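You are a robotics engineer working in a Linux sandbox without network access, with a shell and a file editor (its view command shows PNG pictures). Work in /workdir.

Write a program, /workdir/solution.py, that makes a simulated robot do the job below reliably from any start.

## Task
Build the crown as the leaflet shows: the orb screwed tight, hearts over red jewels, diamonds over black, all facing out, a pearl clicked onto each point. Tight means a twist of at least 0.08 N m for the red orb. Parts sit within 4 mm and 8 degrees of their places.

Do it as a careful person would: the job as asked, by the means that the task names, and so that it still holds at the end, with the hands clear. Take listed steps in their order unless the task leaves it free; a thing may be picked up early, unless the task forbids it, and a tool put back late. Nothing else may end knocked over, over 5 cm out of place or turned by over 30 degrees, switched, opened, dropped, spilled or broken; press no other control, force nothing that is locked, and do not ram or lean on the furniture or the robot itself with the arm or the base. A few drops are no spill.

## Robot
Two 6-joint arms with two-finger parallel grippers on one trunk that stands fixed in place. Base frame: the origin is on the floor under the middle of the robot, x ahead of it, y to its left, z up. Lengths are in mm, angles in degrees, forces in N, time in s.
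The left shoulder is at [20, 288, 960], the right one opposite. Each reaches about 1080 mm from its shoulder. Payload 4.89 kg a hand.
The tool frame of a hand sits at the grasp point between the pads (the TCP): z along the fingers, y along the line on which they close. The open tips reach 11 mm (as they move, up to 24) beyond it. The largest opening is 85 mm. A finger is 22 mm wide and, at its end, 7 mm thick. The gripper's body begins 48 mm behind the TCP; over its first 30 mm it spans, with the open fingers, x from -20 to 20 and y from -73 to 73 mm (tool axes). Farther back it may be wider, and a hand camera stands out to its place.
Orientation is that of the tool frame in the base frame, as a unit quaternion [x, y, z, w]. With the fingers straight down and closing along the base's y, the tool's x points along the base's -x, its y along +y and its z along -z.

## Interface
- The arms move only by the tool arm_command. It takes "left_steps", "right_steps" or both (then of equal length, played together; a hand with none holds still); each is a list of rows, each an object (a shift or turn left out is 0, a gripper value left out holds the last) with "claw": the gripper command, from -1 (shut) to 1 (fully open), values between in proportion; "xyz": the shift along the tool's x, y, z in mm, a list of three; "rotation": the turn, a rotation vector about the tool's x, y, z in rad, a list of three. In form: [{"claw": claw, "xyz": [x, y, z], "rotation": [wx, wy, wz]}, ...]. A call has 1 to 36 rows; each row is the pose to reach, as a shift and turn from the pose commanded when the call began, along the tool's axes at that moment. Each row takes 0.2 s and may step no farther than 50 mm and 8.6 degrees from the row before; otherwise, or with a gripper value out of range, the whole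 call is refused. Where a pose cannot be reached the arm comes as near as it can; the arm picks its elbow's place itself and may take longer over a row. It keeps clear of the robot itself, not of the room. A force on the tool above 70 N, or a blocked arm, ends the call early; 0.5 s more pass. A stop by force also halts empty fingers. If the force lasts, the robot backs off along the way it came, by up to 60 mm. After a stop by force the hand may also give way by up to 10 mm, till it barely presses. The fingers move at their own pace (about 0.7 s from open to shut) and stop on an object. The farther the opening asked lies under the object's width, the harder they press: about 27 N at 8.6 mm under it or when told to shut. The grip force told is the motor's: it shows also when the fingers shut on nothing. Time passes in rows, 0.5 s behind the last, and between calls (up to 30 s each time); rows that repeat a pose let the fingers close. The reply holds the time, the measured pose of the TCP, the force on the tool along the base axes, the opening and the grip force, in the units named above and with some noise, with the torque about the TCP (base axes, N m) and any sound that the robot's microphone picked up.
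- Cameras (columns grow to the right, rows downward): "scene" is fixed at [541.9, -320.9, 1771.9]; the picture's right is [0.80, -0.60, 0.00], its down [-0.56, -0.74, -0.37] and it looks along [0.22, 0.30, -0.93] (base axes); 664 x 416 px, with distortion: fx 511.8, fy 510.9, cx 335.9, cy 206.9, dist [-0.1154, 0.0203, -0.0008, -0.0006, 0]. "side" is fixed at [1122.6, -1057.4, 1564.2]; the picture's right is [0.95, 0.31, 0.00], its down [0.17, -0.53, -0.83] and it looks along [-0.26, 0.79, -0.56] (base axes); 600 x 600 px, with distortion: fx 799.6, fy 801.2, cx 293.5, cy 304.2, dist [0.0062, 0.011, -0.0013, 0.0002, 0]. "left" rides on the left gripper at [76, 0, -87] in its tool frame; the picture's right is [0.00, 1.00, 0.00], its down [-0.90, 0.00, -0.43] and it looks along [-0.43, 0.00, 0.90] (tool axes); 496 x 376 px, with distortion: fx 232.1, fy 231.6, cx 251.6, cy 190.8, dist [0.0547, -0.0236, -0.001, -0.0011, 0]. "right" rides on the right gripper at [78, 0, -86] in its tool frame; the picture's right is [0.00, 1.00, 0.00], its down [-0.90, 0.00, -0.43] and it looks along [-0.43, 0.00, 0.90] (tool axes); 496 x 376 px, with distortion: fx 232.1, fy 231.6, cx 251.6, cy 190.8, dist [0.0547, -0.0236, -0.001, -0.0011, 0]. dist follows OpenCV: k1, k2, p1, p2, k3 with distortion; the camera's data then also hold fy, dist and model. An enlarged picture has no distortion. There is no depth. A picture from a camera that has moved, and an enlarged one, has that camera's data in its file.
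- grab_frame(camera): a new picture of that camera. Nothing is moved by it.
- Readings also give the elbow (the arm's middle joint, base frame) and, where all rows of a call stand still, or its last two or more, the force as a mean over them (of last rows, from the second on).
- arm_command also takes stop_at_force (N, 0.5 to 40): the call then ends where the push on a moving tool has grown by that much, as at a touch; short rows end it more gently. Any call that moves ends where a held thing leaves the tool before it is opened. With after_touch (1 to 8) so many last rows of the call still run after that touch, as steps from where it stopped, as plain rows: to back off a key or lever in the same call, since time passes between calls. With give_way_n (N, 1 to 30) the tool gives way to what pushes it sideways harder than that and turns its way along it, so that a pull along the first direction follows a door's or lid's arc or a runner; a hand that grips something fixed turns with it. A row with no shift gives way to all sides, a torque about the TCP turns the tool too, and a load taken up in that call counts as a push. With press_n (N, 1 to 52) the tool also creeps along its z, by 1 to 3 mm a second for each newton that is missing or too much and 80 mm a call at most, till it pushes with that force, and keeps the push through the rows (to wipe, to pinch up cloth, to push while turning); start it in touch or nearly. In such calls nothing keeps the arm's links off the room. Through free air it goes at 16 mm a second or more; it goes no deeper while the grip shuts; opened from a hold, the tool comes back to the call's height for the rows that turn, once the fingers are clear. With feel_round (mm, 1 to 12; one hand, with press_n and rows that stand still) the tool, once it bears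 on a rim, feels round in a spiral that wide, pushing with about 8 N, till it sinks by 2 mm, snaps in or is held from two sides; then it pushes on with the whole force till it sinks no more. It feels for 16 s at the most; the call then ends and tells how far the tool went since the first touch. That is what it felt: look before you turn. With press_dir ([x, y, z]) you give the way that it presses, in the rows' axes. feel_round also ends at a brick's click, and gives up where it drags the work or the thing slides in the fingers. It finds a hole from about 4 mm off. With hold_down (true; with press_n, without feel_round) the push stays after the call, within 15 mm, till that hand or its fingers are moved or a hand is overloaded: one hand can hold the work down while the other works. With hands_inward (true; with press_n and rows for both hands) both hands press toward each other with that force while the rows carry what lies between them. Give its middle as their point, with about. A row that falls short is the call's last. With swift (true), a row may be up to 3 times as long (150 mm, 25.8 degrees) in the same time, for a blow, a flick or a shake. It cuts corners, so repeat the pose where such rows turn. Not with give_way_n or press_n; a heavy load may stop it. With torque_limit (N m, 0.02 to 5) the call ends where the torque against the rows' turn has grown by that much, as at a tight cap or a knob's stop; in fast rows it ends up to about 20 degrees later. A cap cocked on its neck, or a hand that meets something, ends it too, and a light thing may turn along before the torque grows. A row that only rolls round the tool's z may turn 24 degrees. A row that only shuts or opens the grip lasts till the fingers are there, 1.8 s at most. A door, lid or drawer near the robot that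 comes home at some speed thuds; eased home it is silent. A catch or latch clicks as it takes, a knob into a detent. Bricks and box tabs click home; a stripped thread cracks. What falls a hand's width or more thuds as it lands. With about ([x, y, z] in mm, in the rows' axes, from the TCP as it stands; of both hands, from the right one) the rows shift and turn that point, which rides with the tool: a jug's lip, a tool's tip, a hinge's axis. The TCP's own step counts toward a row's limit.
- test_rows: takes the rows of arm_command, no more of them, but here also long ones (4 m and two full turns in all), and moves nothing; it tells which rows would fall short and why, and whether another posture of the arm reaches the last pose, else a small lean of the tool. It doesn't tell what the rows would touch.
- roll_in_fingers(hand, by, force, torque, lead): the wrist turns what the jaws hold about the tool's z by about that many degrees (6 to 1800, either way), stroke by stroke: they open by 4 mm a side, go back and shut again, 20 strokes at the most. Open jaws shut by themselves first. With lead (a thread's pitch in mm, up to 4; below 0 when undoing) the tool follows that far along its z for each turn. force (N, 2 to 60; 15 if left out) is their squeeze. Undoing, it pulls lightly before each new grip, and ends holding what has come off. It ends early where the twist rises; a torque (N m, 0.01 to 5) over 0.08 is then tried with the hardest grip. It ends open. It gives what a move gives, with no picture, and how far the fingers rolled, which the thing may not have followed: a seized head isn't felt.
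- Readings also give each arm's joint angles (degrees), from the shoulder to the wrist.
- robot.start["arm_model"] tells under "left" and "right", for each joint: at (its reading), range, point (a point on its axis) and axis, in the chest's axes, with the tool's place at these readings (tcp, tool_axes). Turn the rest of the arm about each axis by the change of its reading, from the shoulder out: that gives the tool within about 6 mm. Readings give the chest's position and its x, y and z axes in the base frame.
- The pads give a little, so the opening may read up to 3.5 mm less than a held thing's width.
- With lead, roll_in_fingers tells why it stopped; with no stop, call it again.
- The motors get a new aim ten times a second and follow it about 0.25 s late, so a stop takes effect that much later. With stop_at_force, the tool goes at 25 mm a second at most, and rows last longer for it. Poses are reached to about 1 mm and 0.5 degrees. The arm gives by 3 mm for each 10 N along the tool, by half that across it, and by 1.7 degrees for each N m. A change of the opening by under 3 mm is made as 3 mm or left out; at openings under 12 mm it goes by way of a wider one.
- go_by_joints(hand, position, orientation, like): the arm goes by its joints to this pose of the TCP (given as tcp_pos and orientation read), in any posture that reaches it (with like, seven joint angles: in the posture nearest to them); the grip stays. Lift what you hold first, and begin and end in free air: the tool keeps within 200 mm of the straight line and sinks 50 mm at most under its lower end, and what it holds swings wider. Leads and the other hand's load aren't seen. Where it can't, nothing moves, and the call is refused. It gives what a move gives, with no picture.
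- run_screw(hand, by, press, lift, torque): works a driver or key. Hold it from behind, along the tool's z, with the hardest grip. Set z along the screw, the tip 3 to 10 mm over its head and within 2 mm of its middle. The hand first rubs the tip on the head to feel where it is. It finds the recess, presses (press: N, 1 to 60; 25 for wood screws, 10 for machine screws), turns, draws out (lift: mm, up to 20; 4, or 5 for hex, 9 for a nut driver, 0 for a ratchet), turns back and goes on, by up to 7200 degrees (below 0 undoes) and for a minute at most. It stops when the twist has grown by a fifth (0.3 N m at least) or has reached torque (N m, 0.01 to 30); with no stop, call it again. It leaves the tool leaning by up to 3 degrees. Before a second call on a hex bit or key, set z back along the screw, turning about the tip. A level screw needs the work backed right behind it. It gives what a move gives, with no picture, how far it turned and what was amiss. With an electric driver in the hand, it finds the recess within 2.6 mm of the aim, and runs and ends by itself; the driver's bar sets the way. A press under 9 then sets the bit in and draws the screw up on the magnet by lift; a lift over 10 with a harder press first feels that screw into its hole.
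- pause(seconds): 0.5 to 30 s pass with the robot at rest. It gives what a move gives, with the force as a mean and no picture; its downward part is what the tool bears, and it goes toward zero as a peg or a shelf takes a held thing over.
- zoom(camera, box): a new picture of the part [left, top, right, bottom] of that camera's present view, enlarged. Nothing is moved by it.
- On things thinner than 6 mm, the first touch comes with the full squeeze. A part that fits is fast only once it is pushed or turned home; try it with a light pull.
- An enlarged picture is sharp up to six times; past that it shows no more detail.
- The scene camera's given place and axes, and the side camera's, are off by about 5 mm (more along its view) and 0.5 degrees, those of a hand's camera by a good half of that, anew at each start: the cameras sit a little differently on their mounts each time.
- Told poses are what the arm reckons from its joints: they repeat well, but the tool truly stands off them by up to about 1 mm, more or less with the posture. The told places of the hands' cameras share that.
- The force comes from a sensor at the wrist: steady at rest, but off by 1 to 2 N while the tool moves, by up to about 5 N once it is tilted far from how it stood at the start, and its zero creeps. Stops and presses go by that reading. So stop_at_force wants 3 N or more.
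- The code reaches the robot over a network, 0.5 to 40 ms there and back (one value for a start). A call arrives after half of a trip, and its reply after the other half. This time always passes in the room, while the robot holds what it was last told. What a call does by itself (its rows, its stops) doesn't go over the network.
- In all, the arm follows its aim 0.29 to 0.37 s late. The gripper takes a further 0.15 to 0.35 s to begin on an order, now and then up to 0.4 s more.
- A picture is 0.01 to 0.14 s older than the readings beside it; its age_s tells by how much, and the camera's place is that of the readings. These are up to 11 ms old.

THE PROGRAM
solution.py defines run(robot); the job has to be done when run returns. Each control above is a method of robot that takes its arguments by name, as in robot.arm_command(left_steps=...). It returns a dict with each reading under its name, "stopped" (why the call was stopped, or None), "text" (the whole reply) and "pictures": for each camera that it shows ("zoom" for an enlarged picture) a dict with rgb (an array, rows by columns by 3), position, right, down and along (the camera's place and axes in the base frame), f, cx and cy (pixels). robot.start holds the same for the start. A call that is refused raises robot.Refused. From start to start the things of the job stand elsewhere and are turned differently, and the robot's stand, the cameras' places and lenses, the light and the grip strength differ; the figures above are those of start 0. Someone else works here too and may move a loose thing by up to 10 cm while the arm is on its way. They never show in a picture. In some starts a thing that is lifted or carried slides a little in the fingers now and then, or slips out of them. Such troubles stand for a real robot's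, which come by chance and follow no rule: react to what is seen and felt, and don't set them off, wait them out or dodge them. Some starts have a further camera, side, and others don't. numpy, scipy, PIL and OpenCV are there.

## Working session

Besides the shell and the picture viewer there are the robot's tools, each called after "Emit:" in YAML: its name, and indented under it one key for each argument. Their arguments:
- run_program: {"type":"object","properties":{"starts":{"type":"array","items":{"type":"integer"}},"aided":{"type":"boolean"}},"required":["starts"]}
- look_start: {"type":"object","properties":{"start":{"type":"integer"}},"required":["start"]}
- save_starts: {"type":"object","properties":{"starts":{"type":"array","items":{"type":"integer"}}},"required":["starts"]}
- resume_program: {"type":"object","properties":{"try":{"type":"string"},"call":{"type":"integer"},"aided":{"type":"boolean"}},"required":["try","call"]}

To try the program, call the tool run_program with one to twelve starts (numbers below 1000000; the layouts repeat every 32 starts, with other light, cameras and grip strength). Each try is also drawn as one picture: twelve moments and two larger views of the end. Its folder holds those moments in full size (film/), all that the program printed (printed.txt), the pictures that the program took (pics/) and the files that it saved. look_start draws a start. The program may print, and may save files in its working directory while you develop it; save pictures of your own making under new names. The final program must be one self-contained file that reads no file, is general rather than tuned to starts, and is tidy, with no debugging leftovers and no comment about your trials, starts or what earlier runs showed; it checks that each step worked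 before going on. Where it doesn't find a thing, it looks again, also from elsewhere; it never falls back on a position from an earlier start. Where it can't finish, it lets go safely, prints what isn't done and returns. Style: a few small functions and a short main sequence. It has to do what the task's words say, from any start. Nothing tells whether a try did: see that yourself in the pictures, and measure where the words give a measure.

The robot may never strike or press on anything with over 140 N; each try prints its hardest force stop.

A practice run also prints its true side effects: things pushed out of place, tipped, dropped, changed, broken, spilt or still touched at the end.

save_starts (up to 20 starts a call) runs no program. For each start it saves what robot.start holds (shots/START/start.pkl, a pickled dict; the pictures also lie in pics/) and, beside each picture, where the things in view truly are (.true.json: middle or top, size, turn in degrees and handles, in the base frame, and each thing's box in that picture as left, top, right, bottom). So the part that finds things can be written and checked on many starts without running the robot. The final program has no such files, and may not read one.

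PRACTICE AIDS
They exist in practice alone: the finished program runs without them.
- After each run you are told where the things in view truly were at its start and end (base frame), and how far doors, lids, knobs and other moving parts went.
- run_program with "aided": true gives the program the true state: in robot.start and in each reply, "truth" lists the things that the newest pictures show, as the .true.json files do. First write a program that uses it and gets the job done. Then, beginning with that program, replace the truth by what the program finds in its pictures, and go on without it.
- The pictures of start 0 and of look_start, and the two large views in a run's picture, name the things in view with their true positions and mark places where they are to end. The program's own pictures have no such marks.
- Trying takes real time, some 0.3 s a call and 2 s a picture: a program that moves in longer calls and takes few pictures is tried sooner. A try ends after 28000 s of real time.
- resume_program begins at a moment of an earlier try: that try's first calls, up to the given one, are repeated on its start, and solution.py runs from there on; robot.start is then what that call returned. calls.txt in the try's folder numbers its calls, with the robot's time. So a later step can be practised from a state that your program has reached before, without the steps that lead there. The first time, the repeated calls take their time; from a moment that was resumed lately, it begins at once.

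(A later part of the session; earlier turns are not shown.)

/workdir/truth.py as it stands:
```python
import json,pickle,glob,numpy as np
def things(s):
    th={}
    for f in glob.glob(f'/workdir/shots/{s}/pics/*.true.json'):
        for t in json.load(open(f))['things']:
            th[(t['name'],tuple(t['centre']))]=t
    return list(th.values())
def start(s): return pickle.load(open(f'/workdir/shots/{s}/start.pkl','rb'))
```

```bash
cd /workdir; cat src/h_plan.py src/i_steps.py; cat harness.py build.py ed.py lg.py
```

```text
# ---------------------------------------------------------------- choosing grips

OPENING = {"heart": 18.0, "diamond": 18.0, "orb": 46.0, "pearl": 32.0}
ENTRY = {"heart": TAB, "diamond": TAB, "orb": STUD - WASHER, "pearl": PIN}  # how deep a part goes into or onto its seat
BACK = shift(z=-40)

Move = collections.namedtuple("Move", "value hand thing grip seat")


def point_grips(point):
    """The plate is pinched from aslant, beside the collar, with the camera above looking down along it."""
    for face, tilt in itertools.product((90, -90), (30, 40, 50) if point.kind == "heart" else (20, 25, 15)):
        sin, cos = np.sin(np.radians(tilt)), np.cos(np.radians(tilt))
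        height = 31 if point.kind == "heart" else 9 + 11 * sin
        aside = max(0, (21 - (HEIGHT[point.kind] - 9 - height) * sin) / cos)
        tool = yaw(face) @ shift(aside, 0, height) @ pointing(0, -tilt) @ shift(z=-fingertip(4))
        yield abs(tilt - (30 if point.kind == "heart" else 20)) / 100, point.pose @ tool


def ball_grips(ball):
    """A ball is pinched square to its axis, best with the camera on the side of its foot."""
    size = RADIUS[ball.kind]
    for heading, tilt in itertools.product(range(0, 360, 15), (15, 30, 40, 0, -15, -30, -45, -55)):
        tool = shift(*place(ball.pose)) @ pointing(heading, tilt) @ shift(z=3 + size / 3 - fingertip(2 * size))
        x, y, z = ball.pose[:3, 2] @ tool[:3, :3]
        lift, hold = max(0, 1.5 - headroom(tool, 2 * size)), np.degrees(np.arctan2(-x, -z))
        if abs(y) < 0.3 and lift < 4:
            yield abs(hold - 15) / 150 + 0.3 * (hold < -1) + abs(y), raised(tool, lift)


def rating(hand, tool, opening, cloud):
    """How much room the hand has to come to this pose and to leave it: 1 is plenty, below 0 too little."""
    room = min((ease(hand.side, tool, tool @ BACK, raised(tool, 35)) - 1) / 12, (lean(tool) - 123) / 2, 1)
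    for pose in (tool, tool @ BACK):
        if room > 0:
            room = min(room, (clearance(hand.side, pose, opening, cloud) - 2) / 8)
    return room


def free_seats(bench, kind):
    """The places on the crown that still want a part of this kind; a ball may sit there at any turn."""
    band = bench.band
    if kind in HEIGHT:
        seats = [Thing(kind, slot_pose(band.pose, index), band) for index in range(kind == "diamond", 6, 2)]
    elif kind == "orb":
        seats = [Thing(kind, band.pose @ shift(z=WASHER + FOOT[kind]), band)]
    else:
        seats = [Thing(kind, point.pose @ shift(z=HEIGHT[point.kind] - PIN + FOOT[kind]), point)
                 for point in bench.mounted("diamond") + bench.mounted("heart")]
    seats = [seat for seat in seats if all(norm(place(seat.pose) - place(part.pose)) > 20 for part in bench.mounted(kind))]
    return [Thing(kind, seat.pose @ yaw(turn), seat.parent) for seat in seats
            for turn in (range(0, 360, 20) if kind in RADIUS else [0])]


def best_seat(hand, grip, seats, cloud):
    """The seat that leaves a hand with this grip most room, and its rating."""
    best = (0, None)
    for seat in sorted(seats, key=lambda seat: -ease(hand.side, seat.pose @ grip)):
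        if best[0] < 1:
            best = max(best, (rating(hand, seat.pose @ grip, OPENING[seat.kind], cloud), seat), key=lambda pair: pair[0])
    return best


def best_move(bench, things, seats):
    """The best way to take one of the things to one of the seats, or None."""
    picks, best = [], None
    for thing in things:
        cloud = bench.obstacles(thing)
        if thing.parent in bench.hands:
            picks.append((1, 0, thing.parent, thing, inv(thing.local), cloud))
            continue
        for hand, (cost, tool) in itertools.product(bench.hands, (point_grips if thing.kind in HEIGHT else ball_grips)(thing)):
            cost += 0.001 * norm(place(tool) - shoulder(hand.side)) + 0.001 * abs(posture(hand.side, tool)[1])
            picks.append((rating(hand, tool, OPENING[thing.kind], cloud), cost, hand, thing, inv(thing.pose) @ tool, cloud))
    for room, cost, hand, thing, grip, cloud in sorted(picks, key=lambda pick: pick[1] - pick[0]):
        if room > 0 and (best is None or room - cost > best.value + 0.1):
            seat_room, seat = best_seat(hand, grip, seats, cloud)
            if seat and (best is None or min(room, seat_room) - cost > best.value):
                best = Move(min(room, seat_room) - cost, hand, thing, grip, seat)
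    return best


def arc(tool, middle, turn):
    """Rows that take the tool clockwise round the vertical through the middle."""
    return [shift(*middle) @ yaw(-angle) @ inv(shift(*middle)) @ tool for angle in np.linspace(0, turn, int(turn / 8) + 2)]


def orb_grip(bench, turn):
    """An empty hand and its grip, in the orb's frame, from which it can turn the mounted orb that far; or None."""
    orb, options = bench.mounted("orb")[0], []
    middle, cloud = place(orb.pose), bench.obstacles(orb)
    for hand, tilt, heading in itertools.product(bench.hands, (0, 12, 24, 36), range(0, 360, 10)):
        tool = shift(*middle) @ pointing(heading, tilt) @ shift(z=-15)
        way = arc(tool, middle, turn)[::3] + arc(tool, middle, turn)[-1:]
        room = 0 if hand.held else min(ease(hand.side, *way) / 12, 1)
        if room > 0 and posture(hand.side, tool)[1] - turn > -ROLL_LIMIT:
            room = min(room, rating(hand, tool, 42, cloud), rating(hand, way[-1], 42, bench.clutter))
            if room > 0:
                options.append((room - tilt / 100, hand, inv(shift(*middle)) @ tool))
    return max(options, key=lambda option: option[0])[1:] if options else None


# ---------------------------------------------------------------- the steps

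def check_hold(bench, hand):
    thing = hand.held
    if hand.width < 2:
        hand.held = None
        bench.things.remove(thing)
        raise Trouble(f"the {thing.kind} is not in the fingers")


def take(bench, move):
    """Picks the thing up, unless a close look shows it standing otherwise than the move supposed."""
    hand, thing, expected = move.hand, move.thing, move.thing.pose
    bench.go(hand, within_reach(hand.side, raised(thing.pose @ move.grip @ BACK, 25 * (thing.kind in HEIGHT))), OPENING[thing.kind])
    (find_point if thing.kind in HEIGHT else find_ball)(hand, thing)
    if norm(place(thing.pose) - place(expected)) > 12 or lean(inv(expected) @ thing.pose) > 10:
        return False
    tool = thing.pose @ move.grip if thing.kind in HEIGHT else shift(*(place(thing.pose) - place(expected))) @ expected @ move.grip
    hand.move(tool @ BACK)
    if hand.move(tool, step=8, stop_at_force=8):
        hand.move(tool @ BACK)
        raise Trouble(f"the fingers meet something on their way to the {thing.kind}")
    hand.grip(0)
    hand.held = thing
    thing.attach(hand)
    if thing.kind in HEIGHT:
        thing.local = inv(move.grip)
    check_hold(bench, hand)
    hand.move(raised(tool, 35), step=12)
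    check_hold(bench, hand)
    return True


def release(hand, parent):
    thing, hand.held = hand.held, None
    thing.attach(parent)
    hand.grip(OPENING[thing.kind])
    hand.move(hand.aim @ BACK, step=15)


def lay_down(bench, hand, seat):
    tool = seat.pose @ inv(hand.held.local)
    bench.go(hand, raised(tool, 20))
    check_hold(bench, hand)
    hand.move(raised(tool, -1.5), step=4, stop_at_force=4)
    release(hand, None)


def rearrange(bench, ball):
    """Moves a ball to an open place near both hands, and stands it on its foot if the hand can turn that far."""
    spots = sorted(bench.open_places, key=lambda spot: max(norm(spot - shoulder(side)) for side in (1, -1))
                   + 0.3 * norm(spot - place(ball.pose)))
    standing = [shift(z=FOOT[ball.kind]) @ yaw(turn) for turn in range(0, 360, 20)]
    lying = [shift(z=RADIUS[ball.kind]) @ yaw(turn) @ pitch(LYING[ball.kind]) @ yaw(roll)
             for turn in (150, 180, 210) for roll in (0, -15, 15)]
    for rests, spot in itertools.product((standing, lying), spots[:40:5]):
        move = best_move(bench, [ball], [Thing(ball.kind, shift(*spot) @ rest) for rest in rests])
        if move:
            if move.hand.held or take(bench, move):
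                lay_down(bench, move.hand, move.seat)
            return True
    return False


def grip_orb(bench, turns):
    """Puts open fingers round the mounted orb, for the first of these turns that a hand can make in one stroke."""
    orb = bench.mounted("orb")[0]
    for turn in turns:
        if hold := orb_grip(bench, turn):
            hand, grip = hold
            bench.go(hand, shift(*place(orb.pose)) @ grip @ BACK, 42)
            find_band(hand, bench.band, bench.mounted("orb", *HEIGHT), 3)
            hand.move(shift(*place(orb.pose)) @ grip, step=12)
            return turn, hand, hand.aim, place(orb.pose)
    raise Trouble("the orb cannot be reached for turning")


def turn_crown(bench, parts):
    """Turns the crown by its orb, the way that tightens it, toward where one of the parts can be put on."""
    band, start, values = bench.band, bench.band.pose, {}
    for turn in range(15, 360, 15):
        band.pose = start @ yaw(-turn)
        move = best_move(bench, parts, free_seats(bench, parts[0].kind))
        band.pose = start
        if move:
            values[turn] = move.value - turn / 300
        elif values:
            break
    if not values:
        return False
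    turn, hand, tool, middle = grip_orb(bench, range(max(values, key=values.get), 0, -15))
    hand.grip(0)
    band.seen = False
    hand.follow(arc(tool, middle, turn))
    band.pose = band.pose @ yaw(-turn)
    hand.grip(42)
    hand.move(hand.aim @ BACK)
    bench.inspect_band()
    return True


def screw_orb(bench):
    """Turns the orb down, pressing the band onto the table meanwhile, till it resists well over 0.08 N m."""
    turn, hand, tool, middle = grip_orb(bench, (300, 240, 180, 130, 90, 60))
    bench.band.seen, stiff = False, False
    for _ in range(2000 // turn):
        hand.grip(0)
        if abs(hand.width - 29) > 3:
            break
        if stiff:
            idle = hand.torque[2]
            for angle in range(4, 50, 4):
                hand.follow([raised(arc(tool, middle, angle)[-1], -5)] * 2)
                bench.tight = hand.torque[2] - idle > 0.2
                if bench.tight:
                    break
            stiff = False
        else:
            stiff = hand.follow([raised(pose, -3) for pose in arc(tool, middle, turn)], torque_limit=0.2)
        hand.grip(42)
        if bench.tight:
            break
        hand.move(tool)
    hand.move(raised(hand.aim, 5) @ BACK, step=15)
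    if not bench.tight:
        raise Trouble("the orb does not get tight")


def line_up(bench, hand, seat):
    """Holds the part over its seat, by what the hand's camera shows of both; returns the tool's pose at the seat."""
    thing = hand.held
    aside = shift(25 if thing.kind in HEIGHT else 0)
    for _ in range(3):
        before = seat.pose @ inv(thing.local)
        bench.go(hand, within_reach(hand.side, raised(seat.pose @ aside @ inv(thing.local), ENTRY[thing.kind] + 14)))
        check_hold(bench, hand)
        (find_held_point if thing.kind in HEIGHT else find_held_ball)(hand)
        if thing.kind == "pearl":
            find_pin(hand, seat.parent)
        else:
            find_band(hand, bench.band, bench.mounted("orb", *HEIGHT) + [thing], 2)
        tool = seat.pose @ inv(thing.local)
        if norm(place(tool) - place(before)) < 6 and norm(rotvec(inv(before) @ tool)) < 6:
            break
    hand.move(raised(tool, ENTRY[thing.kind] + 4), step=20)
    return tool


def press_pearl(hand, tool):
    """Pushes the pearl down till it clicks."""
    idle = hand.force[2]
    for depth in range(4, 23, 3):
        hand.follow([raised(tool, -depth)] * 2)
        if "snap" in hand.report or hand.force[2] - idle > 30:
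            break
    clicked = "snap" in hand.report
    hand.move(raised(tool, -1), step=6)
    return clicked


def put_on(bench, hand, seat):
    """Lowers the held part into or onto its seat, and lets go once it is home."""
    thing = hand.held
    for _ in range(4):
        tool = line_up(bench, hand, seat)
        hand.move(raised(tool, -1), step=3, stop_at_force=5)
        short = (place(hand.pose) - place(tool))[2]
        if short < ENTRY[thing.kind] - 4 and (thing.kind != "pearl" or press_pearl(hand, tool)) and short < 6:
            release(hand, seat.parent)
            thing.pose = seat.pose
            if thing.kind in HEIGHT:
                find_point(hand, thing)
            return
        hand.move(raised(tool, ENTRY[thing.kind] + 8), step=8)
    raise Trouble(f"the {thing.kind} does not go home")


def add_part(bench, kind):
    """Fetches a part of this kind and puts it on the crown."""
    for _ in range(10):
        if not bench.spare(kind):
            bench.search(kind)
        held = [hand.held for hand in bench.hands if hand.held]
        upright = held or [part for part in bench.spare(kind) if lean(part.pose) < 20]
        move = best_move(bench, upright, free_seats(bench, kind))
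        if move and held:
            return put_on(bench, move.hand, move.seat)
        if move:
            take(bench, move)
        elif not (upright and bench.tight and turn_crown(bench, upright)
                  or kind in RADIUS and any(rearrange(bench, ball) for ball in held or bench.spare(kind))):
            break
    raise Trouble(f"no {kind} can be brought to the crown")


def jobs_left(bench):
    """What remains to be done, in the leaflet's order."""
    def missing(kind, count):
        return [kind] * (count - len(bench.mounted(kind)))

    return (missing("orb", 1) + ["screw"] * (not bench.tight)
            + missing("heart", 3) + missing("diamond", 3) + missing("pearl", 6))


def run(robot):
    bench, troubles = Bench(robot), 0
    bench.park()
    for hand in bench.hands:
        hand.calibrate()
    while jobs_left(bench) and troubles < 6:
        try:
            bench.survey()
            job = jobs_left(bench)[0]
            screw_orb(bench) if job == "screw" else add_part(bench, job)
        except Trouble as trouble:
            troubles += 1
            print("Trouble:", trouble)
    bench.park()
    print("Not done:", jobs_left(bench))


# ======== DEV HARNESS
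import pickle, time, traceback, base64, zlib
np.set_printoptions(linewidth=220, suppress=True, precision=1)
DEV = dict(n=0, calls=0, t=0.0, truth=[], last={}, pic=None)
NAMES = {'band': 'crown band', 'pearl': 'pearl', 'orb': 'red orb', 'block': 'slotted block', 'heart': 'tall heart point', 'diamond': 'short diamond point'}
MID = {'band': 36.5, 'block': 13.5, 'heart': 32.25, 'diamond': 21.25, 'orb': -4.4, 'pearl': -1}
_print = print
def log(*a): _print('[%d %.0f]' % (DEV['calls'], DEV['t']), *a, file=open('log.txt', 'a'), flush=True)
def print(*a): log('PRINT', *a); _print(*a)
class Spy:
    def __init__(s, robot): s._r = robot; s.start = robot.start; s.Refused = robot.Refused
    def __getattr__(s, name):
        def call(**kw):
            r = getattr(s._r, name)(**kw); DEV['calls'] += 1; DEV['t'] = r.get('t', DEV['t'])
            if r.get('pictures'):
                DEV['truth'] = r.get('truth') or []; DEV['pic'] = list(r['pictures'].values())[0]
                if kw.get('camera') == 'scene':
                    pickle.dump((DEV['pic'], DEV['truth']), open('scene%03d.pkl' % DEV['calls'], 'wb'))
                    now = [t for t in DEV['truth']]
                    if DEV['last']:
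                        log('  changed:', [(t['name'][-11:], [int(v) for v in t['centre']], int(t['yaw']), t['tilt']) for t in now if not any(o['name'] == t['name'] and norm(np.subtract(o['centre'], t['centre'])) < 4 and abs(wrap(o['yaw'] - t['yaw'])) < 8 for o in DEV['last'])])
                    DEV['last'] = now
            extra = [l for l in r['text'].split('\n') if l.startswith(('heard', 'stopped')) or 'out of reach' in l]
            if extra: log('  !', [e[:130] for e in extra])
            return r
        return call
def versus(kind, pose):
    if kind not in NAMES: return ''
    c = carry(pose, [0, 0, MID[kind]]); T = [t for t in DEV['truth'] if t['name'] == NAMES[kind]]
    if not T: return 'no truth'
    t = min(T, key=lambda t: norm(t['centre'] - c)); a = azimuth(pose[:3, 0])
    dy = {'band': wrap(a - t['yaw'] - 30, 120), 'block': wrap(a - t['yaw'] + 90, 180), 'heart': wrap(a - t['yaw'] + 90), 'diamond': wrap(a - t['yaw'] + 90)}.get(kind, 0)
    return 'err %s dyaw %.1f lean %.1f/%d' % (c - t['centre'], dy, lean(pose), t['tilt'])
_fit = fit
def fit(picture, pose, model, spread, pivot=(0, 0, 0), tries=8):
    t0 = time.process_time(); out, share = _fit(picture, pose, model, spread, pivot, tries)
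    kind = next((k.split()[-1] for k, m in MODELS.items() if m is model), 'part')
    if traceback.extract_stack()[-2].name in ('find_ball', '<listcomp>', '<dictcomp>', 'read_block'): return out, share
    DEV['n'] += 1
    stack = [f.name for f in traceback.extract_stack()[:-1] if f.name.startswith(('find_', 'inspect_', 'calib', 'read_'))]
    d = inv(pose @ shift(*pivot)) @ out @ shift(*pivot)
    name = 'fit%03d_%s_%s' % (DEV['n'], stack[-1] if stack else '', kind)
    pickle.dump(dict(data=DEV['pic'], view=picture.view, pose=pose, out=out, kind=kind, spread=spread, pivot=pivot, tries=tries, truth=DEV['truth'], share=share, hidden=picture.hidden), open(name + '.pkl', 'wb'))
    log('   ', name, 'q %.2f' % share, 'd', place(d), rotvec(d), versus(kind, out), '%.1fs' % (time.process_time() - t0))
    return out, share
def traced(name, show=lambda *a, **k: '', after=lambda r, *a, **k: None):
    f = globals()[name]
    def g(*a, **k):
        log(name, show(*a, **k)); t0 = time.process_time(); r = f(*a, **k); x = after(r, *a, **k)
        if x is not None: log('  ->', x, '%.1fs' % (time.process_time() - t0))
        return r
    globals()[name] = g
def tellmove(m):
    if not m: return 'none'
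    P, Q = m.thing.pose @ m.grip, m.seat.pose @ m.grip
    return '%.2f %s %s at %s tilt %.0f roll %.0f -> %s tilt %.0f roll %.0f' % (m.value, m.hand.name, m.thing.kind, place(m.thing.pose), 180 - lean(P), posture(m.hand.side, P)[1], place(m.seat.pose), 180 - lean(Q), posture(m.hand.side, Q)[1])
traced('take', lambda b, m: tellmove(m), lambda r, b, m: (r, m.hand.width))
traced('put_on', lambda b, h, s: '%s %s' % (s.kind, place(s.pose)))
for _n in ('turn_crown', 'screw_orb', 'rearrange', 'lay_down'): traced(_n)
traced('read_block', after=lambda r, *a: [(t.kind, round(azimuth(t.pose[:3, 0]))) for t in r])
def logged(name):
    f = globals()[name]
    def g(hand, thing):
        DEV['n'] += 1; d = dict(pose=thing.pose, kind=thing.kind, hand=hand.pose, width=hand.width, mount=hand.mount, share=0)
        try: return f(hand, thing)
        finally:
            d.update(out=thing.pose, data=DEV['pic'], view=hand.lens.view, truth=DEV['truth']); n = 'fit%03d_%s_%s' % (DEV['n'], name, thing.kind)
            pickle.dump(d, open(n + '.pkl', 'wb')); log('   ', n, versus(thing.kind, thing.pose))
    globals()[name] = g
logged('find_ball')
_follow = Hand.follow
def follow(self, poses, opening=None, **limits):
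    r = _follow(self, poses, opening, **limits)
    if limits or len(poses) == 2 and poses[0] is poses[1]:
        log('    touch' if limits else '    step', r, 'off', place(self.pose) - place(poses[-1]), 'F', self.force, 'Tz', self.torque[2], 'w', self.width)
    return r
Hand.follow = follow
_survey = Bench.survey
def snapshot(self):
    r = self.robot; self.robot = None
    for h in self.hands: h.robot = None; h.lens.rgb = np.zeros(h.lens.rgb.shape, np.uint8)
    state = dict(bench={k: v for k, v in vars(self).items() if k not in ('hands', 'things', 'band')}, band=self.things.index(self.band) if self.band else None,
                 hands=[{k: v for k, v in vars(h).items() if k not in ('held', 'lens')} for h in self.hands], lens=[vars(h.lens) for h in self.hands],
                 things=[{**vars(t), 'parent': None if t.parent is None else (self.things + self.hands).index(t.parent)} for t in self.things])
    self.robot = r
    for h in self.hands: h.robot = r
    return zlib.compress(pickle.dumps(state))
def restore(robot, blob):
    s = pickle.loads(zlib.decompress(blob)); b = Bench.__new__(Bench); vars(b).update(s['bench']); b.robot = robot
    b.hands = [Hand.__new__(Hand) for _ in range(2)]; b.things = [Thing.__new__(Thing) for _ in s['things']]
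    for h, v, l in zip(b.hands, s['hands'], s['lens']):
        vars(h).update(v); h.robot = robot; h.held = None; h.lens = Picture.__new__(Picture); vars(h.lens).update(l)
    for t, v in zip(b.things, s['things']):
        vars(t).update(v); t.parent = None if v['parent'] is None else (b.things + b.hands)[v['parent']]
        if t.parent in b.hands: t.parent.held = t
    b.band = None if s['band'] is None else b.things[s['band']]
    return b
def survey(self):
    open('state%03d.bin' % DEV['calls'], 'wb').write(snapshot(self))
    log('== survey; left:', ' '.join(j[0] for j in jobs_left(self)))
    _survey(self)
    log('  spare', [(t.kind[0], *place(t.pose)[:2].astype(int).tolist()) for t in self.spare('orb', 'pearl')], len(self.clutter))
Bench.survey = survey
_run = run
def run(robot):
    global Bench
    robot = Spy(robot)
    if RESUME:
        DEV['calls'] = RESUME[0]; b = restore(robot, base64.b64decode(RESUME[1])); Bench = lambda r: b
        Hand.calibrate = lambda s: None
    _run(robot)
    robot.grab_frame(camera='scene')
import sys,glob,base64,os
src=''.join(open(f).read() for f in sorted(glob.glob('/workdir/src/[a-z]_*.py')))
if sys.argv[1:2]!=['final']:
    res=None
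    if len(sys.argv)>2: res=(int(sys.argv[2]),base64.b64encode(open(glob.glob('/workdir/runs/%s*/state%03d.bin'%(sys.argv[1],int(sys.argv[2])))[0],'rb').read()).decode())
    src+=open('/workdir/harness.py').read()+'RESUME = %r\n'%(res,)+(open(os.environ['X']).read() if os.environ.get('X') else '')
open('/workdir/solution.py','w').write(src); compile(src,'s','exec'); print(len(src.split('\n')),'lines')
import re,glob
def path(f): return glob.glob('/workdir/src/%s_*.py'%f)[0] if len(f)==1 else f
def sub(f,a,b,n=1):
    f=path(f); s=open(f).read()
    if s.count(a)==0 or n==1 and s.count(a)>1: print('!! SKIPPED (%d found):'%s.count(a),a[:70]); return
    open(f,'w').write(s.replace(a,b))
def fn(f,name,new):
    f=path(f); s=open(f).read()
    m=re.search(r'^( *)def %s\(.*\n(?:(?:\1 +.*|)\n)*'%name,s,re.M)
    if not m: print('!! NO FUNCTION',name); open('/workdir/lost_%s.txt'%name,'w').write(new); return
    old=m.group(0); tail=old[len(old.rstrip('\n')):]
    open(f,'w').write(s[:m.start()]+(new.strip('\n')+tail if new.strip() else '')+s[m.end():])
import sys,glob,re
f=glob.glob('/workdir/runs/%s*/log.txt'%sys.argv[1])[0]; a,b=(list(map(int,sys.argv[2:4]))+[0,9999][len(sys.argv[2:4]):]); L=open(f).read().split('\n'); out=[]
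for i,l in enumerate(L):
    if not l: continue
    n=int(l[1:].split()[0])
    if not a<=n<=b: continue
    if 'find_band' in l and 'find_band' in L[i+1]: continue
    if 'changed: []' in l or 'read_block' in l and 'fit' in l or '  spare' in l and '-v' not in sys.argv or 'force on the tool changed' in l or 'ball_part' in l: continue
    l=re.sub(r' +',' ',l).replace('[ ','[').replace('find_','').replace('. ',' ').replace('.]',']'); l=re.sub(r' \d+\.\ds$','',l); l=re.sub(r'^\[(\d+) \d+\]',r'\1',l).replace('fit','')
    print(l[:190])
```

```bash
cd /workdir; for r in 017_start33 017_start67; do python3 lg.py $r | head -50; echo; done; grep -h RESULT runs/017*/log.txt
```

```text
3 001_calibrate_pads q 0.91 d [-2.7 -1.3 -0.5] [0 -0.1 -0.1]
4 002_calibrate_pads q 0.91 d [0.8 -1.5 1.7] [-0.1 -0.1 0.2]
4 == survey; left: o s h h h d d d p p p p p p
8 004_band_band q 0.73 d [-0 0 -0] [-0.1 0 0.4] err [-0.7 -0.8 0.1] dyaw 59.6 lean 0.3/0
10 005_inspect_block_block q 0.56 d [-1.6 -1.2 -0.1] [0 0 0] err [-0.4 -2.2 0.4] dyaw 0.0 lean 0.0/0
10 read_block 
10 -> [('diamond', -176), ('diamond', -176), ('heart', -176)]
15 006_inspect_block_block q 0.57 d [-1 -0.1 -0 ] [0 0 0.2] err [1.2 -1 0.5] dyaw 0.2 lean 0.0/0
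15 read_block 
15 -> [('heart', -180), ('diamond', -180), ('heart', -180)]
15 take 0.22 left orb at [765.2 221.1 754.9] tilt 15 roll -26 -> [795.5 -54.6 826.9] tilt 15 roll -14
17 007_ball_orb err [1.1 0.8 1.2] dyaw 0.0 lean 82.9/83
17 -> (False, 46.5)
17 rearrange 
17 take -0.25 left orb at [757.4 219.9 755.7] tilt 30 roll 15 -> [671.2 17.1 763.8] tilt 54 roll -6
19 008_ball_orb err [1.2 0.2 0.8] dyaw 0.0 lean 82.3/83
21 touch False off [0.1 0.3 -0.1] F [-0.1 -3.3 -0.5] Tz -0.19 w 46.5
23 -> (True, 29.2)
23 lay_down 
26 touch True off [0.3 -0.2 2.2] F [4.2 3.7 3.2] Tz -0.61 w 29.2
28 take 0.24 left orb at [671.5 16.8 764.4] tilt 15 roll -8 -> [795.5 -54.6 826.9] tilt 15 roll -14
30 009_ball_orb err [0.5 0.9 1.3] dyaw 0.0 lean 0.0/0
32 touch False off [-0 0.1 -0.1] F [0.7 1 1.2] Tz -0.04 w 46.5
34 -> (True, 29.5)
36 010_held_ball_orb q 0.30 d [0.1 0.2 -3.9] [0.6 -0.6 0 ] err [1 0.6 -2.4] dyaw 0.0 lean 0.7/0
37 011_band_band q 0.86 d [2.1 0.8 0.2] [-0.1 -0.2 0.5] err [0.6 0.9 0.7] dyaw 0.0 lean 0.2/0
39 TRY orb (0, 0)
40 RESULT orb S1 off [-0.4 -0.4 0.4] F [0.2 1.5 5.2] 3s 
43 012_held_ball_orb q 0.24 d [0.1 0.1 0.4] [0.3 -0.6 -0 ] err [0.3 0.7 -2.4] dyaw 0.0 lean 1.0/0
43 PRINT Trouble: the orb is not where it was expected
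43 == survey; left: o s h h h d d d p p p p p p
46 changed: [('crown band', [365, 499, 1033], 156, 15), ('heart point', [746, 158, 799], -96, 0), ('heart point', [885, 145, 799], -96, 0), ('amond point', [816, 151, 788], -96, 0), ('red or
49 013_inspect_block_block q 0.55 d [-2.8 0.2 -0 ] [-0 0 2] err [1.3 -0.4 0.5] dyaw -0.0 lean 0.0/0
49 read_block 
49 -> [('heart', 174), ('diamond', 174), ('heart', 174)]
54 014_held_ball_orb q 0.23 d [0.3 0.2 0.4] [-0.6 -0.7 0 ] err [0.8 0.7 -2 ] dyaw 0.0 lean 1.0/1
54 PRINT Trouble: the orb is not where it was expected
54 == survey; left: o s h h h d d d p p p p p p
57 changed: [('crown band', [369, 502, 1029], -180, 13), ('heart point', [746, 164, 799], -98, 0), ('amond point', [816, 155, 788], -98, 0), ('red orb', [380, 502, 1078], 170, 13)]
60 015_held_ball_orb q 0.21 d [-0 0.1 0.2] [0.5 1.3 -0 ] err [0.5 1.2 -2.1] dyaw 0.0 lean 1.5/2
60 PRINT Trouble: the orb is not where it was expected
60 == survey; left: o s h h h d d d p p p p p p
66 016_held_ball_orb q 0.23 d [0.2 0.3 0.5] [-0.3 1.7 -0 ] err [0.7 1.3 -2.3] dyaw 0.0 lean 1.9/2
66 PRINT Trouble: the orb is not where it was expected
66 == survey; left: o s h h h d d d p p p p p p
72 017_held_ball_orb q 0.21 d [0.3 0.1 0.2] [-1 -1.7 0 ] err [1.3 0.7 -2.1] dyaw 0.0 lean 2.0/3
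72 PRINT Trouble: the orb is not where it was expected
72 == survey; left: o s h h h d d d p p p p p p
78 018_held_ball_orb q 0.21 d [0 0.2 0.4] [2.1 1.4 0 ] err [0.7 0.8 -2.2] dyaw 0.0 lean 2.6/3
78 PRINT Trouble: the orb is not where it was expected

3 001_calibrate_pads q 0.88 d [-2.6 -0.9 4.5] [-0.1 -0 0.2]
4 002_calibrate_pads q 0.87 d [-0.9 1.6 7 ] [0.1 0 -0.1]
4 == survey; left: o s h h h d d d p p p p p p
8 004_band_band q 0.70 d [0 0 -0] [0 0 0.3] err [0.6 0.7 0.6] dyaw -59.9 lean 0.1/0
13 005_inspect_block_block q 0.56 d [-0.6 3.2 -0 ] [0 -0 1.1] err [-0.3 -1.5 0.5] dyaw 0.1 lean 0.0/0
13 read_block 
13 -> [('heart', 173), ('diamond', 173), ('diamond', 173)]
17 006_inspect_block_block q 0.55 d [-1.2 -2.6 -0.1] [0 0 0.1] err [0.5 -0.9 0.4] dyaw 0.1 lean 0.0/0
17 read_block 
17 -> [('heart', -176), ('diamond', -176), ('heart', -176)]
17 take 0.09 right orb at [944.6 -295.3 754.9] tilt 15 roll 1 -> [734.7 4.6 827.4] tilt 15 roll 10
21 007_ball_orb err [-0.9 -0.1 0.6] dyaw 0.0 lean 83.0/83
21 -> (False, 46.4)
21 rearrange 
21 take -0.46 right orb at [946 -295.7 755.2] tilt 30 roll -148 -> [660.6 130.7 763.8] tilt 53 roll -7
24 008_ball_orb err [-0.2 0 0.9] dyaw 0.0 lean 82.3/83
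26 touch False off [-0.3 -0.1 -0.2] F [-0.5 0.3 -0.3] Tz -0.02 w 46.0
28 -> (True, 29.2)
28 lay_down 
32 touch False off [0.3 0.6 1.7] F [-0.3 0.4 1.7] Tz -0.05 w 29.2
34 take 0.31 left orb at [660.8 131.2 764 ] tilt 15 roll -1 -> [734.7 4.6 827.4] tilt 15 roll -1
39 009_ball_orb err [-0.4 0.7 0.9] dyaw 0.0 lean 0.0/0
41 touch False off [0.3 -0 0.7] F [-0.2 0.2 0.3] Tz 0.04 w 46.4
43 -> (True, 29.6)
45 010_held_ball_orb q 0.34 d [-0.1 -0 -2.3] [0.4 -0.3 -0 ] err [0.4 1.5 -1.8] dyaw 0.0 lean 0.3/0
46 011_band_band q 0.79 d [0.1 -0.3 0 ] [0.1 0.1 0.1] err [0.8 0.7 0.5] dyaw 0.2 lean 0.1/0
48 TRY orb (0, 0)
49 RESULT orb S1 off [0 -0.4 1.7] F [-1 1.9 7.8] 3s 
52 012_held_ball_orb q 0.23 d [0 -0 -0.1] [0.6 2.1 0 ] err [-0.3 0.6 -1.9] dyaw 0.0 lean 2.5/0
52 PRINT Trouble: the orb is not where it was expected
52 == survey; left: o s h h h d d d p p p p p p
55 changed: [('crown band', [369, 502, 1029], -175, 14), ('red orb', [381, 501, 1078], -146, 14)]
58 013_held_ball_orb q 0.23 d [0.1 0.2 -0.3] [-0.1 1.6 0 ] err [0.5 0.5 -1.7] dyaw 0.0 lean 2.0/0
58 PRINT Trouble: the orb is not where it was expected
58 == survey; left: o s h h h d d d p p p p p p
64 014_held_ball_orb q 0.24 d [0.1 0.3 -0.8] [-0.5 0.8 0 ] err [-0.2 1.7 -2.4] dyaw 0.0 lean 1.3/1
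64 PRINT Trouble: the orb is not where it was expected
64 == survey; left: o s h h h d d d p p p p p p
70 015_held_ball_orb q 0.24 d [0.1 0.1 -0.4] [0.2 0.8 0 ] err [0.1 1.5 -1.5] dyaw 0.0 lean 1.3/2
70 PRINT Trouble: the orb is not where it was expected
70 == survey; left: o s h h h d d d p p p p p p
76 016_held_ball_orb q 0.26 d [0.1 0.1 -0.6] [-0 -0.1 0 ] err [0.4 0.9 -2.5] dyaw 0.0 lean 0.2/3
76 PRINT Trouble: the orb is not where it was expected
76 == survey; left: o s h h h d d d p p p p p p
82 017_held_ball_orb q 0.25 d [0.1 0 -0.8] [0.1 -0.7 0 ] err [-0 0.8 -2.4] dyaw 0.0 lean 0.4/3
82 PRINT Trouble: the orb is not where it was expected
84 PRINT Not done: ['orb', 'screw', 'heart', 'heart', 'heart', 'diamond', 'diamond', 'diamond', 'pearl', 'pearl', 'pearl', 'pearl', 'pearl', 'pearl']

[40 88] RESULT orb S1 off [-0.4 -0.4  0.4] F [0.2 1.5 5.2] 3s 
[44 99] RESULT orb S1 off [-0.1  0.5  1.4] F [-1.1 -0.7  6.4] 3s 
[43 97] RESULT orb S1 off [-0.3 -0.3  1.2] F [-1.3  1.   6.5] 3s 
[49 122] RESULT orb S1 off [ 0.  -0.4  1.7] F [-1.   1.9  7.8] 3s 
```

```bash
cd /workdir; ls start0/pics runs/017_start33 runs/017_start33/pics | head -80; cat mock.py; cat vf.py
```

```text
runs/017_start33:
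calls.txt
film
film.png
fit001_calibrate_pads.pkl
fit002_calibrate_pads.pkl
fit003_find_band_band.pkl
fit004_find_band_band.pkl
fit005_inspect_block_block.pkl
fit006_inspect_block_block.pkl
fit007_find_ball_orb.pkl
fit008_find_ball_orb.pkl
fit009_find_ball_orb.pkl
fit010_find_held_ball_orb.pkl
fit011_find_band_band.pkl
fit012_find_held_ball_orb.pkl
fit013_inspect_block_block.pkl
fit014_find_held_ball_orb.pkl
fit015_find_held_ball_orb.pkl
fit016_find_held_ball_orb.pkl
fit017_find_held_ball_orb.pkl
fit018_find_held_ball_orb.pkl
log.txt
pics
printed.txt
scene005.pkl
scene046.pkl
scene057.pkl
scene063.pkl
scene069.pkl
scene075.pkl
scene081.pkl
solution.py
state004.bin
state043.bin
state054.bin
state060.bin
state066.bin
state072.bin

runs/017_start33/pics:
000_left.json
000_left.png
000_right.json
000_right.png
000_scene.json
000_scene.png
000_side.json
000_side.png
004_zoom.json
004_zoom.png
005_zoom.json
005_zoom.png
006_scene.json
006_scene.png
010_zoom.json
010_zoom.png
013_zoom.json
013_zoom.png
020_zoom.json
020_zoom.png
023_zoom.json
023_zoom.png
026_zoom.json
026_zoom.png
041_zoom.json
041_zoom.png
048_zoom.json
048_zoom.png
049_zoom.json
049_zoom.png
057_zoom.json
057_zoom.png
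061_scene.json
061_scene.png
065_zoom.json
065_zoom.png
072_zoom.json
072_zoom.png
076_scene.json
from dev import *
import truth as T, builtins, dis, types
def undefined():
    def walk(c):
        for i in dis.get_instructions(c):
            if i.opname=='LOAD_GLOBAL' and i.argval not in globals() and not hasattr(builtins,i.argval): print('UNDEFINED',i.argval,c.co_name)
        for k in c.co_consts:
            if isinstance(k,types.CodeType): walk(k)
    walk(compile(''.join(open(f).read() for f in sorted(glob.glob('/workdir/src/[a-z]_*.py'))),'s','exec'))
import dev
def world(s,rng):
    W=[];pts=[]
    for t in T.things(s):
        c=np.array(t['centre']); n=t['name']
        if 'point' in n: pts.append(Thing('heart' if 'heart' in n else 'diamond',shift(c[0],c[1],767)@yaw(t['yaw']-90)))
        if 'crown' in n: W.append(Thing('band',shift(c[0],c[1],740)@yaw(t['yaw']+30)))
        if n=='pearl': W.append(Thing('pearl',shift(c[0],c[1],751)))
        if 'orb' in n: W.append(Thing('orb',shift(c[0],c[1],755)@yaw(t['yaw']+180)@shift(4)@pitch(82.5)))
    for p in pts:
        near=[q for q in pts if norm(place(q.pose)-place(p.pose))<80]
        if len(near)==3:
            b=Thing('block',raised(p.pose,-27)); W.append(b)
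            for q in near: q.attach(b)
    return W+pts
class Fake:
    Refused=Exception
    def __init__(s,n):
        s.start=T.start(n); s.rows=0; s.calls=0; s.pics=0; s.w={'left':85,'right':85}; s.P={}; s.snap=False; s.tz=0; s.turned=0
        for h in s.w:
            P=shift(*s.start[h+'_tcp_pos']); P[:3,:3]=Rotation.from_quat(s.start[h+'_orientation']).as_matrix(); s.P[h]=P
    def arm_command(s,**kw):
        h='left' if 'left_steps' in kw else 'right'; rows=kw[h+'_steps']; s.rows+=len(rows); s.calls+=1; P0=s.P[h]; sd=1 if h=='left' else -1; stopped=None
        for r in rows:
            P=P0@shift(*r['xyz'])@spin(np.degrees(r['rotation'])); d=inv(s.P[h])@P
            assert norm(place(d))<=50 and norm(rotvec(d))<=8.6,('step',place(d),norm(rotvec(d)))
            st,roll,_=posture(sd,P); assert st<813 and abs(roll)<174 and abs(roll-posture(sd,s.P[h])[1])<30,('reach',st,roll,place(P))
            s.P[h]=P
            if 'claw' in r:
                w=(r['claw']+1)*42.5; s.w[h]=w if w>0 else 29
            if 'torque_limit' in kw:
                s.turned+=norm(rotvec(d))
                if s.turned>1150: stopped='torque'; break
        s.tz=s.tz+.1 if len(rows)==2 else 0
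        return {h+'_tcp_pos':place(s.P[h]).copy(),h+'_orientation':Rotation.from_matrix(s.P[h][:3,:3]).as_quat(),h+'_width':s.w[h],h+'_force':[0,0,0],h+'_wrist_torque':[0,0,s.tz],'text':'heard: snap','stopped':stopped}
    def grab_frame(s,camera): s.pics+=1; return s.start
    def zoom(s,camera,box): s.pics+=1; return {'pictures':{'zoom':s.start['pictures']['left']}}
def trial(n,verbose=False):
    R=Fake(n); W=world(n,None); ev=[]; g=dev.__dict__
    pic=Picture(R.start['pictures']['scene']); F=spot_things(pic); cl,sp=spot_clutter(pic,F)
    c=[place(t.pose) for t in W if t.kind=='band'][0]; err=c-[place(t.pose) for t in F if t.kind=='band'][0]; cl=cl+err; sp=sp+err
    b=[t for t in W if t.kind=='block']; ax=b[0].pose[:3,0]+b[1].pose[:3,0]; ax/=norm(ax); lat=np.cross([0,0,1],-ax)
    cl=cl[((cl-c)@-ax>110)|((cl-c)@lat<-520)]
    def survey(self):
        self.park(); R.pics+=1
        if not self.things:
            self.things=W; self.band=[t for t in W if t.kind=='band'][0]; self.clutter=cl; self.open_places=sp
            for k in b: self.view(carry(k.pose,[0,0,30]),[wrap(azimuth(k.pose[:3,0]),180)+t for t in(-35,35,145,215)],40)
        if not self.band.seen: self.inspect_band()
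    Bench.survey=survey
    g['fit']=lambda picture,pose,*a,**k:(pose,1); g['read_jewels']=lambda *a:None
    g['find_band']=lambda hand,band,s: hand.look(place(band.pose),90); g['find_ball']=lambda hand,b: hand.look(place(b.pose),40)
    for name in('turn_crown','rearrange','take'):
        def wrapf(f,name=name):
            def w(*a):
                if name!='take': ev.append(name[0].upper())
                else: m=a[1]; ev.append('%s%s%d'%(m.thing.kind[0],m.hand.name[0],180-lean(m.thing.pose@m.grip)))
                return f(*a)
            return w
        g[name]=wrapf(ORIG[name])
    t0=time.time(); dev.print=lambda *a: ev.append(' '.join(map(str,a)))
    run(R)
    print(n,' '.join(ev),'| sim %d pics %d cpu %d'%(R.rows*.2+R.calls*.6,R.pics,time.time()-t0),flush=True)
ORIG={k:globals()[k] for k in('turn_crown','rearrange','take')}
if __name__=='__main__':
    undefined()
    for n in sys.argv[1:]:
        try: trial(int(n))
        except AssertionError as e:
            import traceback; print(n,'ASSERT',e,[f.name for f in traceback.extract_tb(e.__traceback__)])
from dev import *
# usage: vf.py RUN n n n ...   shows the fits (cyan: result; magenta: start guess if -g)
def getfit(run,n):
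    f=glob.glob('/workdir/runs/%s*/fit%03d_*.pkl'%(run,int(n)))[0]; d=load(f); p=Picture(d['data']); p.view=d['view']; p.hidden=d.get('hidden',p.hidden); d['pic']=p; d['name']=os.path.basename(f); return d
def show(d,size=480,guess=False,pose=None,none=False):
    p=d['pic']; sc=size/max(p.rgb.shape[:2]); m=MODELS.get(d['kind']) or MODELS['pearl'][:1]
    im=cv2.resize(np.clip(p.rgb*1.3,0,255).astype(np.uint8),None,fx=sc,fy=sc,interpolation=cv2.INTER_AREA if sc<1 else cv2.INTER_CUBIC)
    if guess: draw(p,d['pose'],m,sc,col=(255,0,255),im=im)
    if not none: draw(p,d['out'] if pose is None else pose,m,sc,im=im)
    cv2.putText(im,d['name'][3:-4]+' %.2f'%d['share'],(2,12),0,.4,(255,255,255)); return im
def sheet(ims,cols=3,f='/workdir/v/a.png'):
    H=max(i.shape[0] for i in ims); W=max(i.shape[1] for i in ims); rows=(len(ims)+cols-1)//cols
    out=np.zeros((rows*H,min(cols,len(ims))*W,3),np.uint8)
    for k,i in enumerate(ims): out[k//cols*H:k//cols*H+i.shape[0],k%cols*W:k%cols*W+i.shape[1]]=i
    cv2.imwrite(f,out[...,::-1])
if __name__=='__main__':
    a=[x for x in sys.argv[2:] if x[0]!='-']; size=next((int(x[2:]) for x in sys.argv if x.startswith('-s')),420)
    sheet([show(getfit(sys.argv[1],n),size,'-g' in sys.argv,none='-n' in sys.argv) for n in a],max(1,1300//size))
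```

```bash
cd /workdir; export OMP_NUM_THREADS=1; python3 vf.py 017_start33 9 10 11 12
```

```text
(no output)
```

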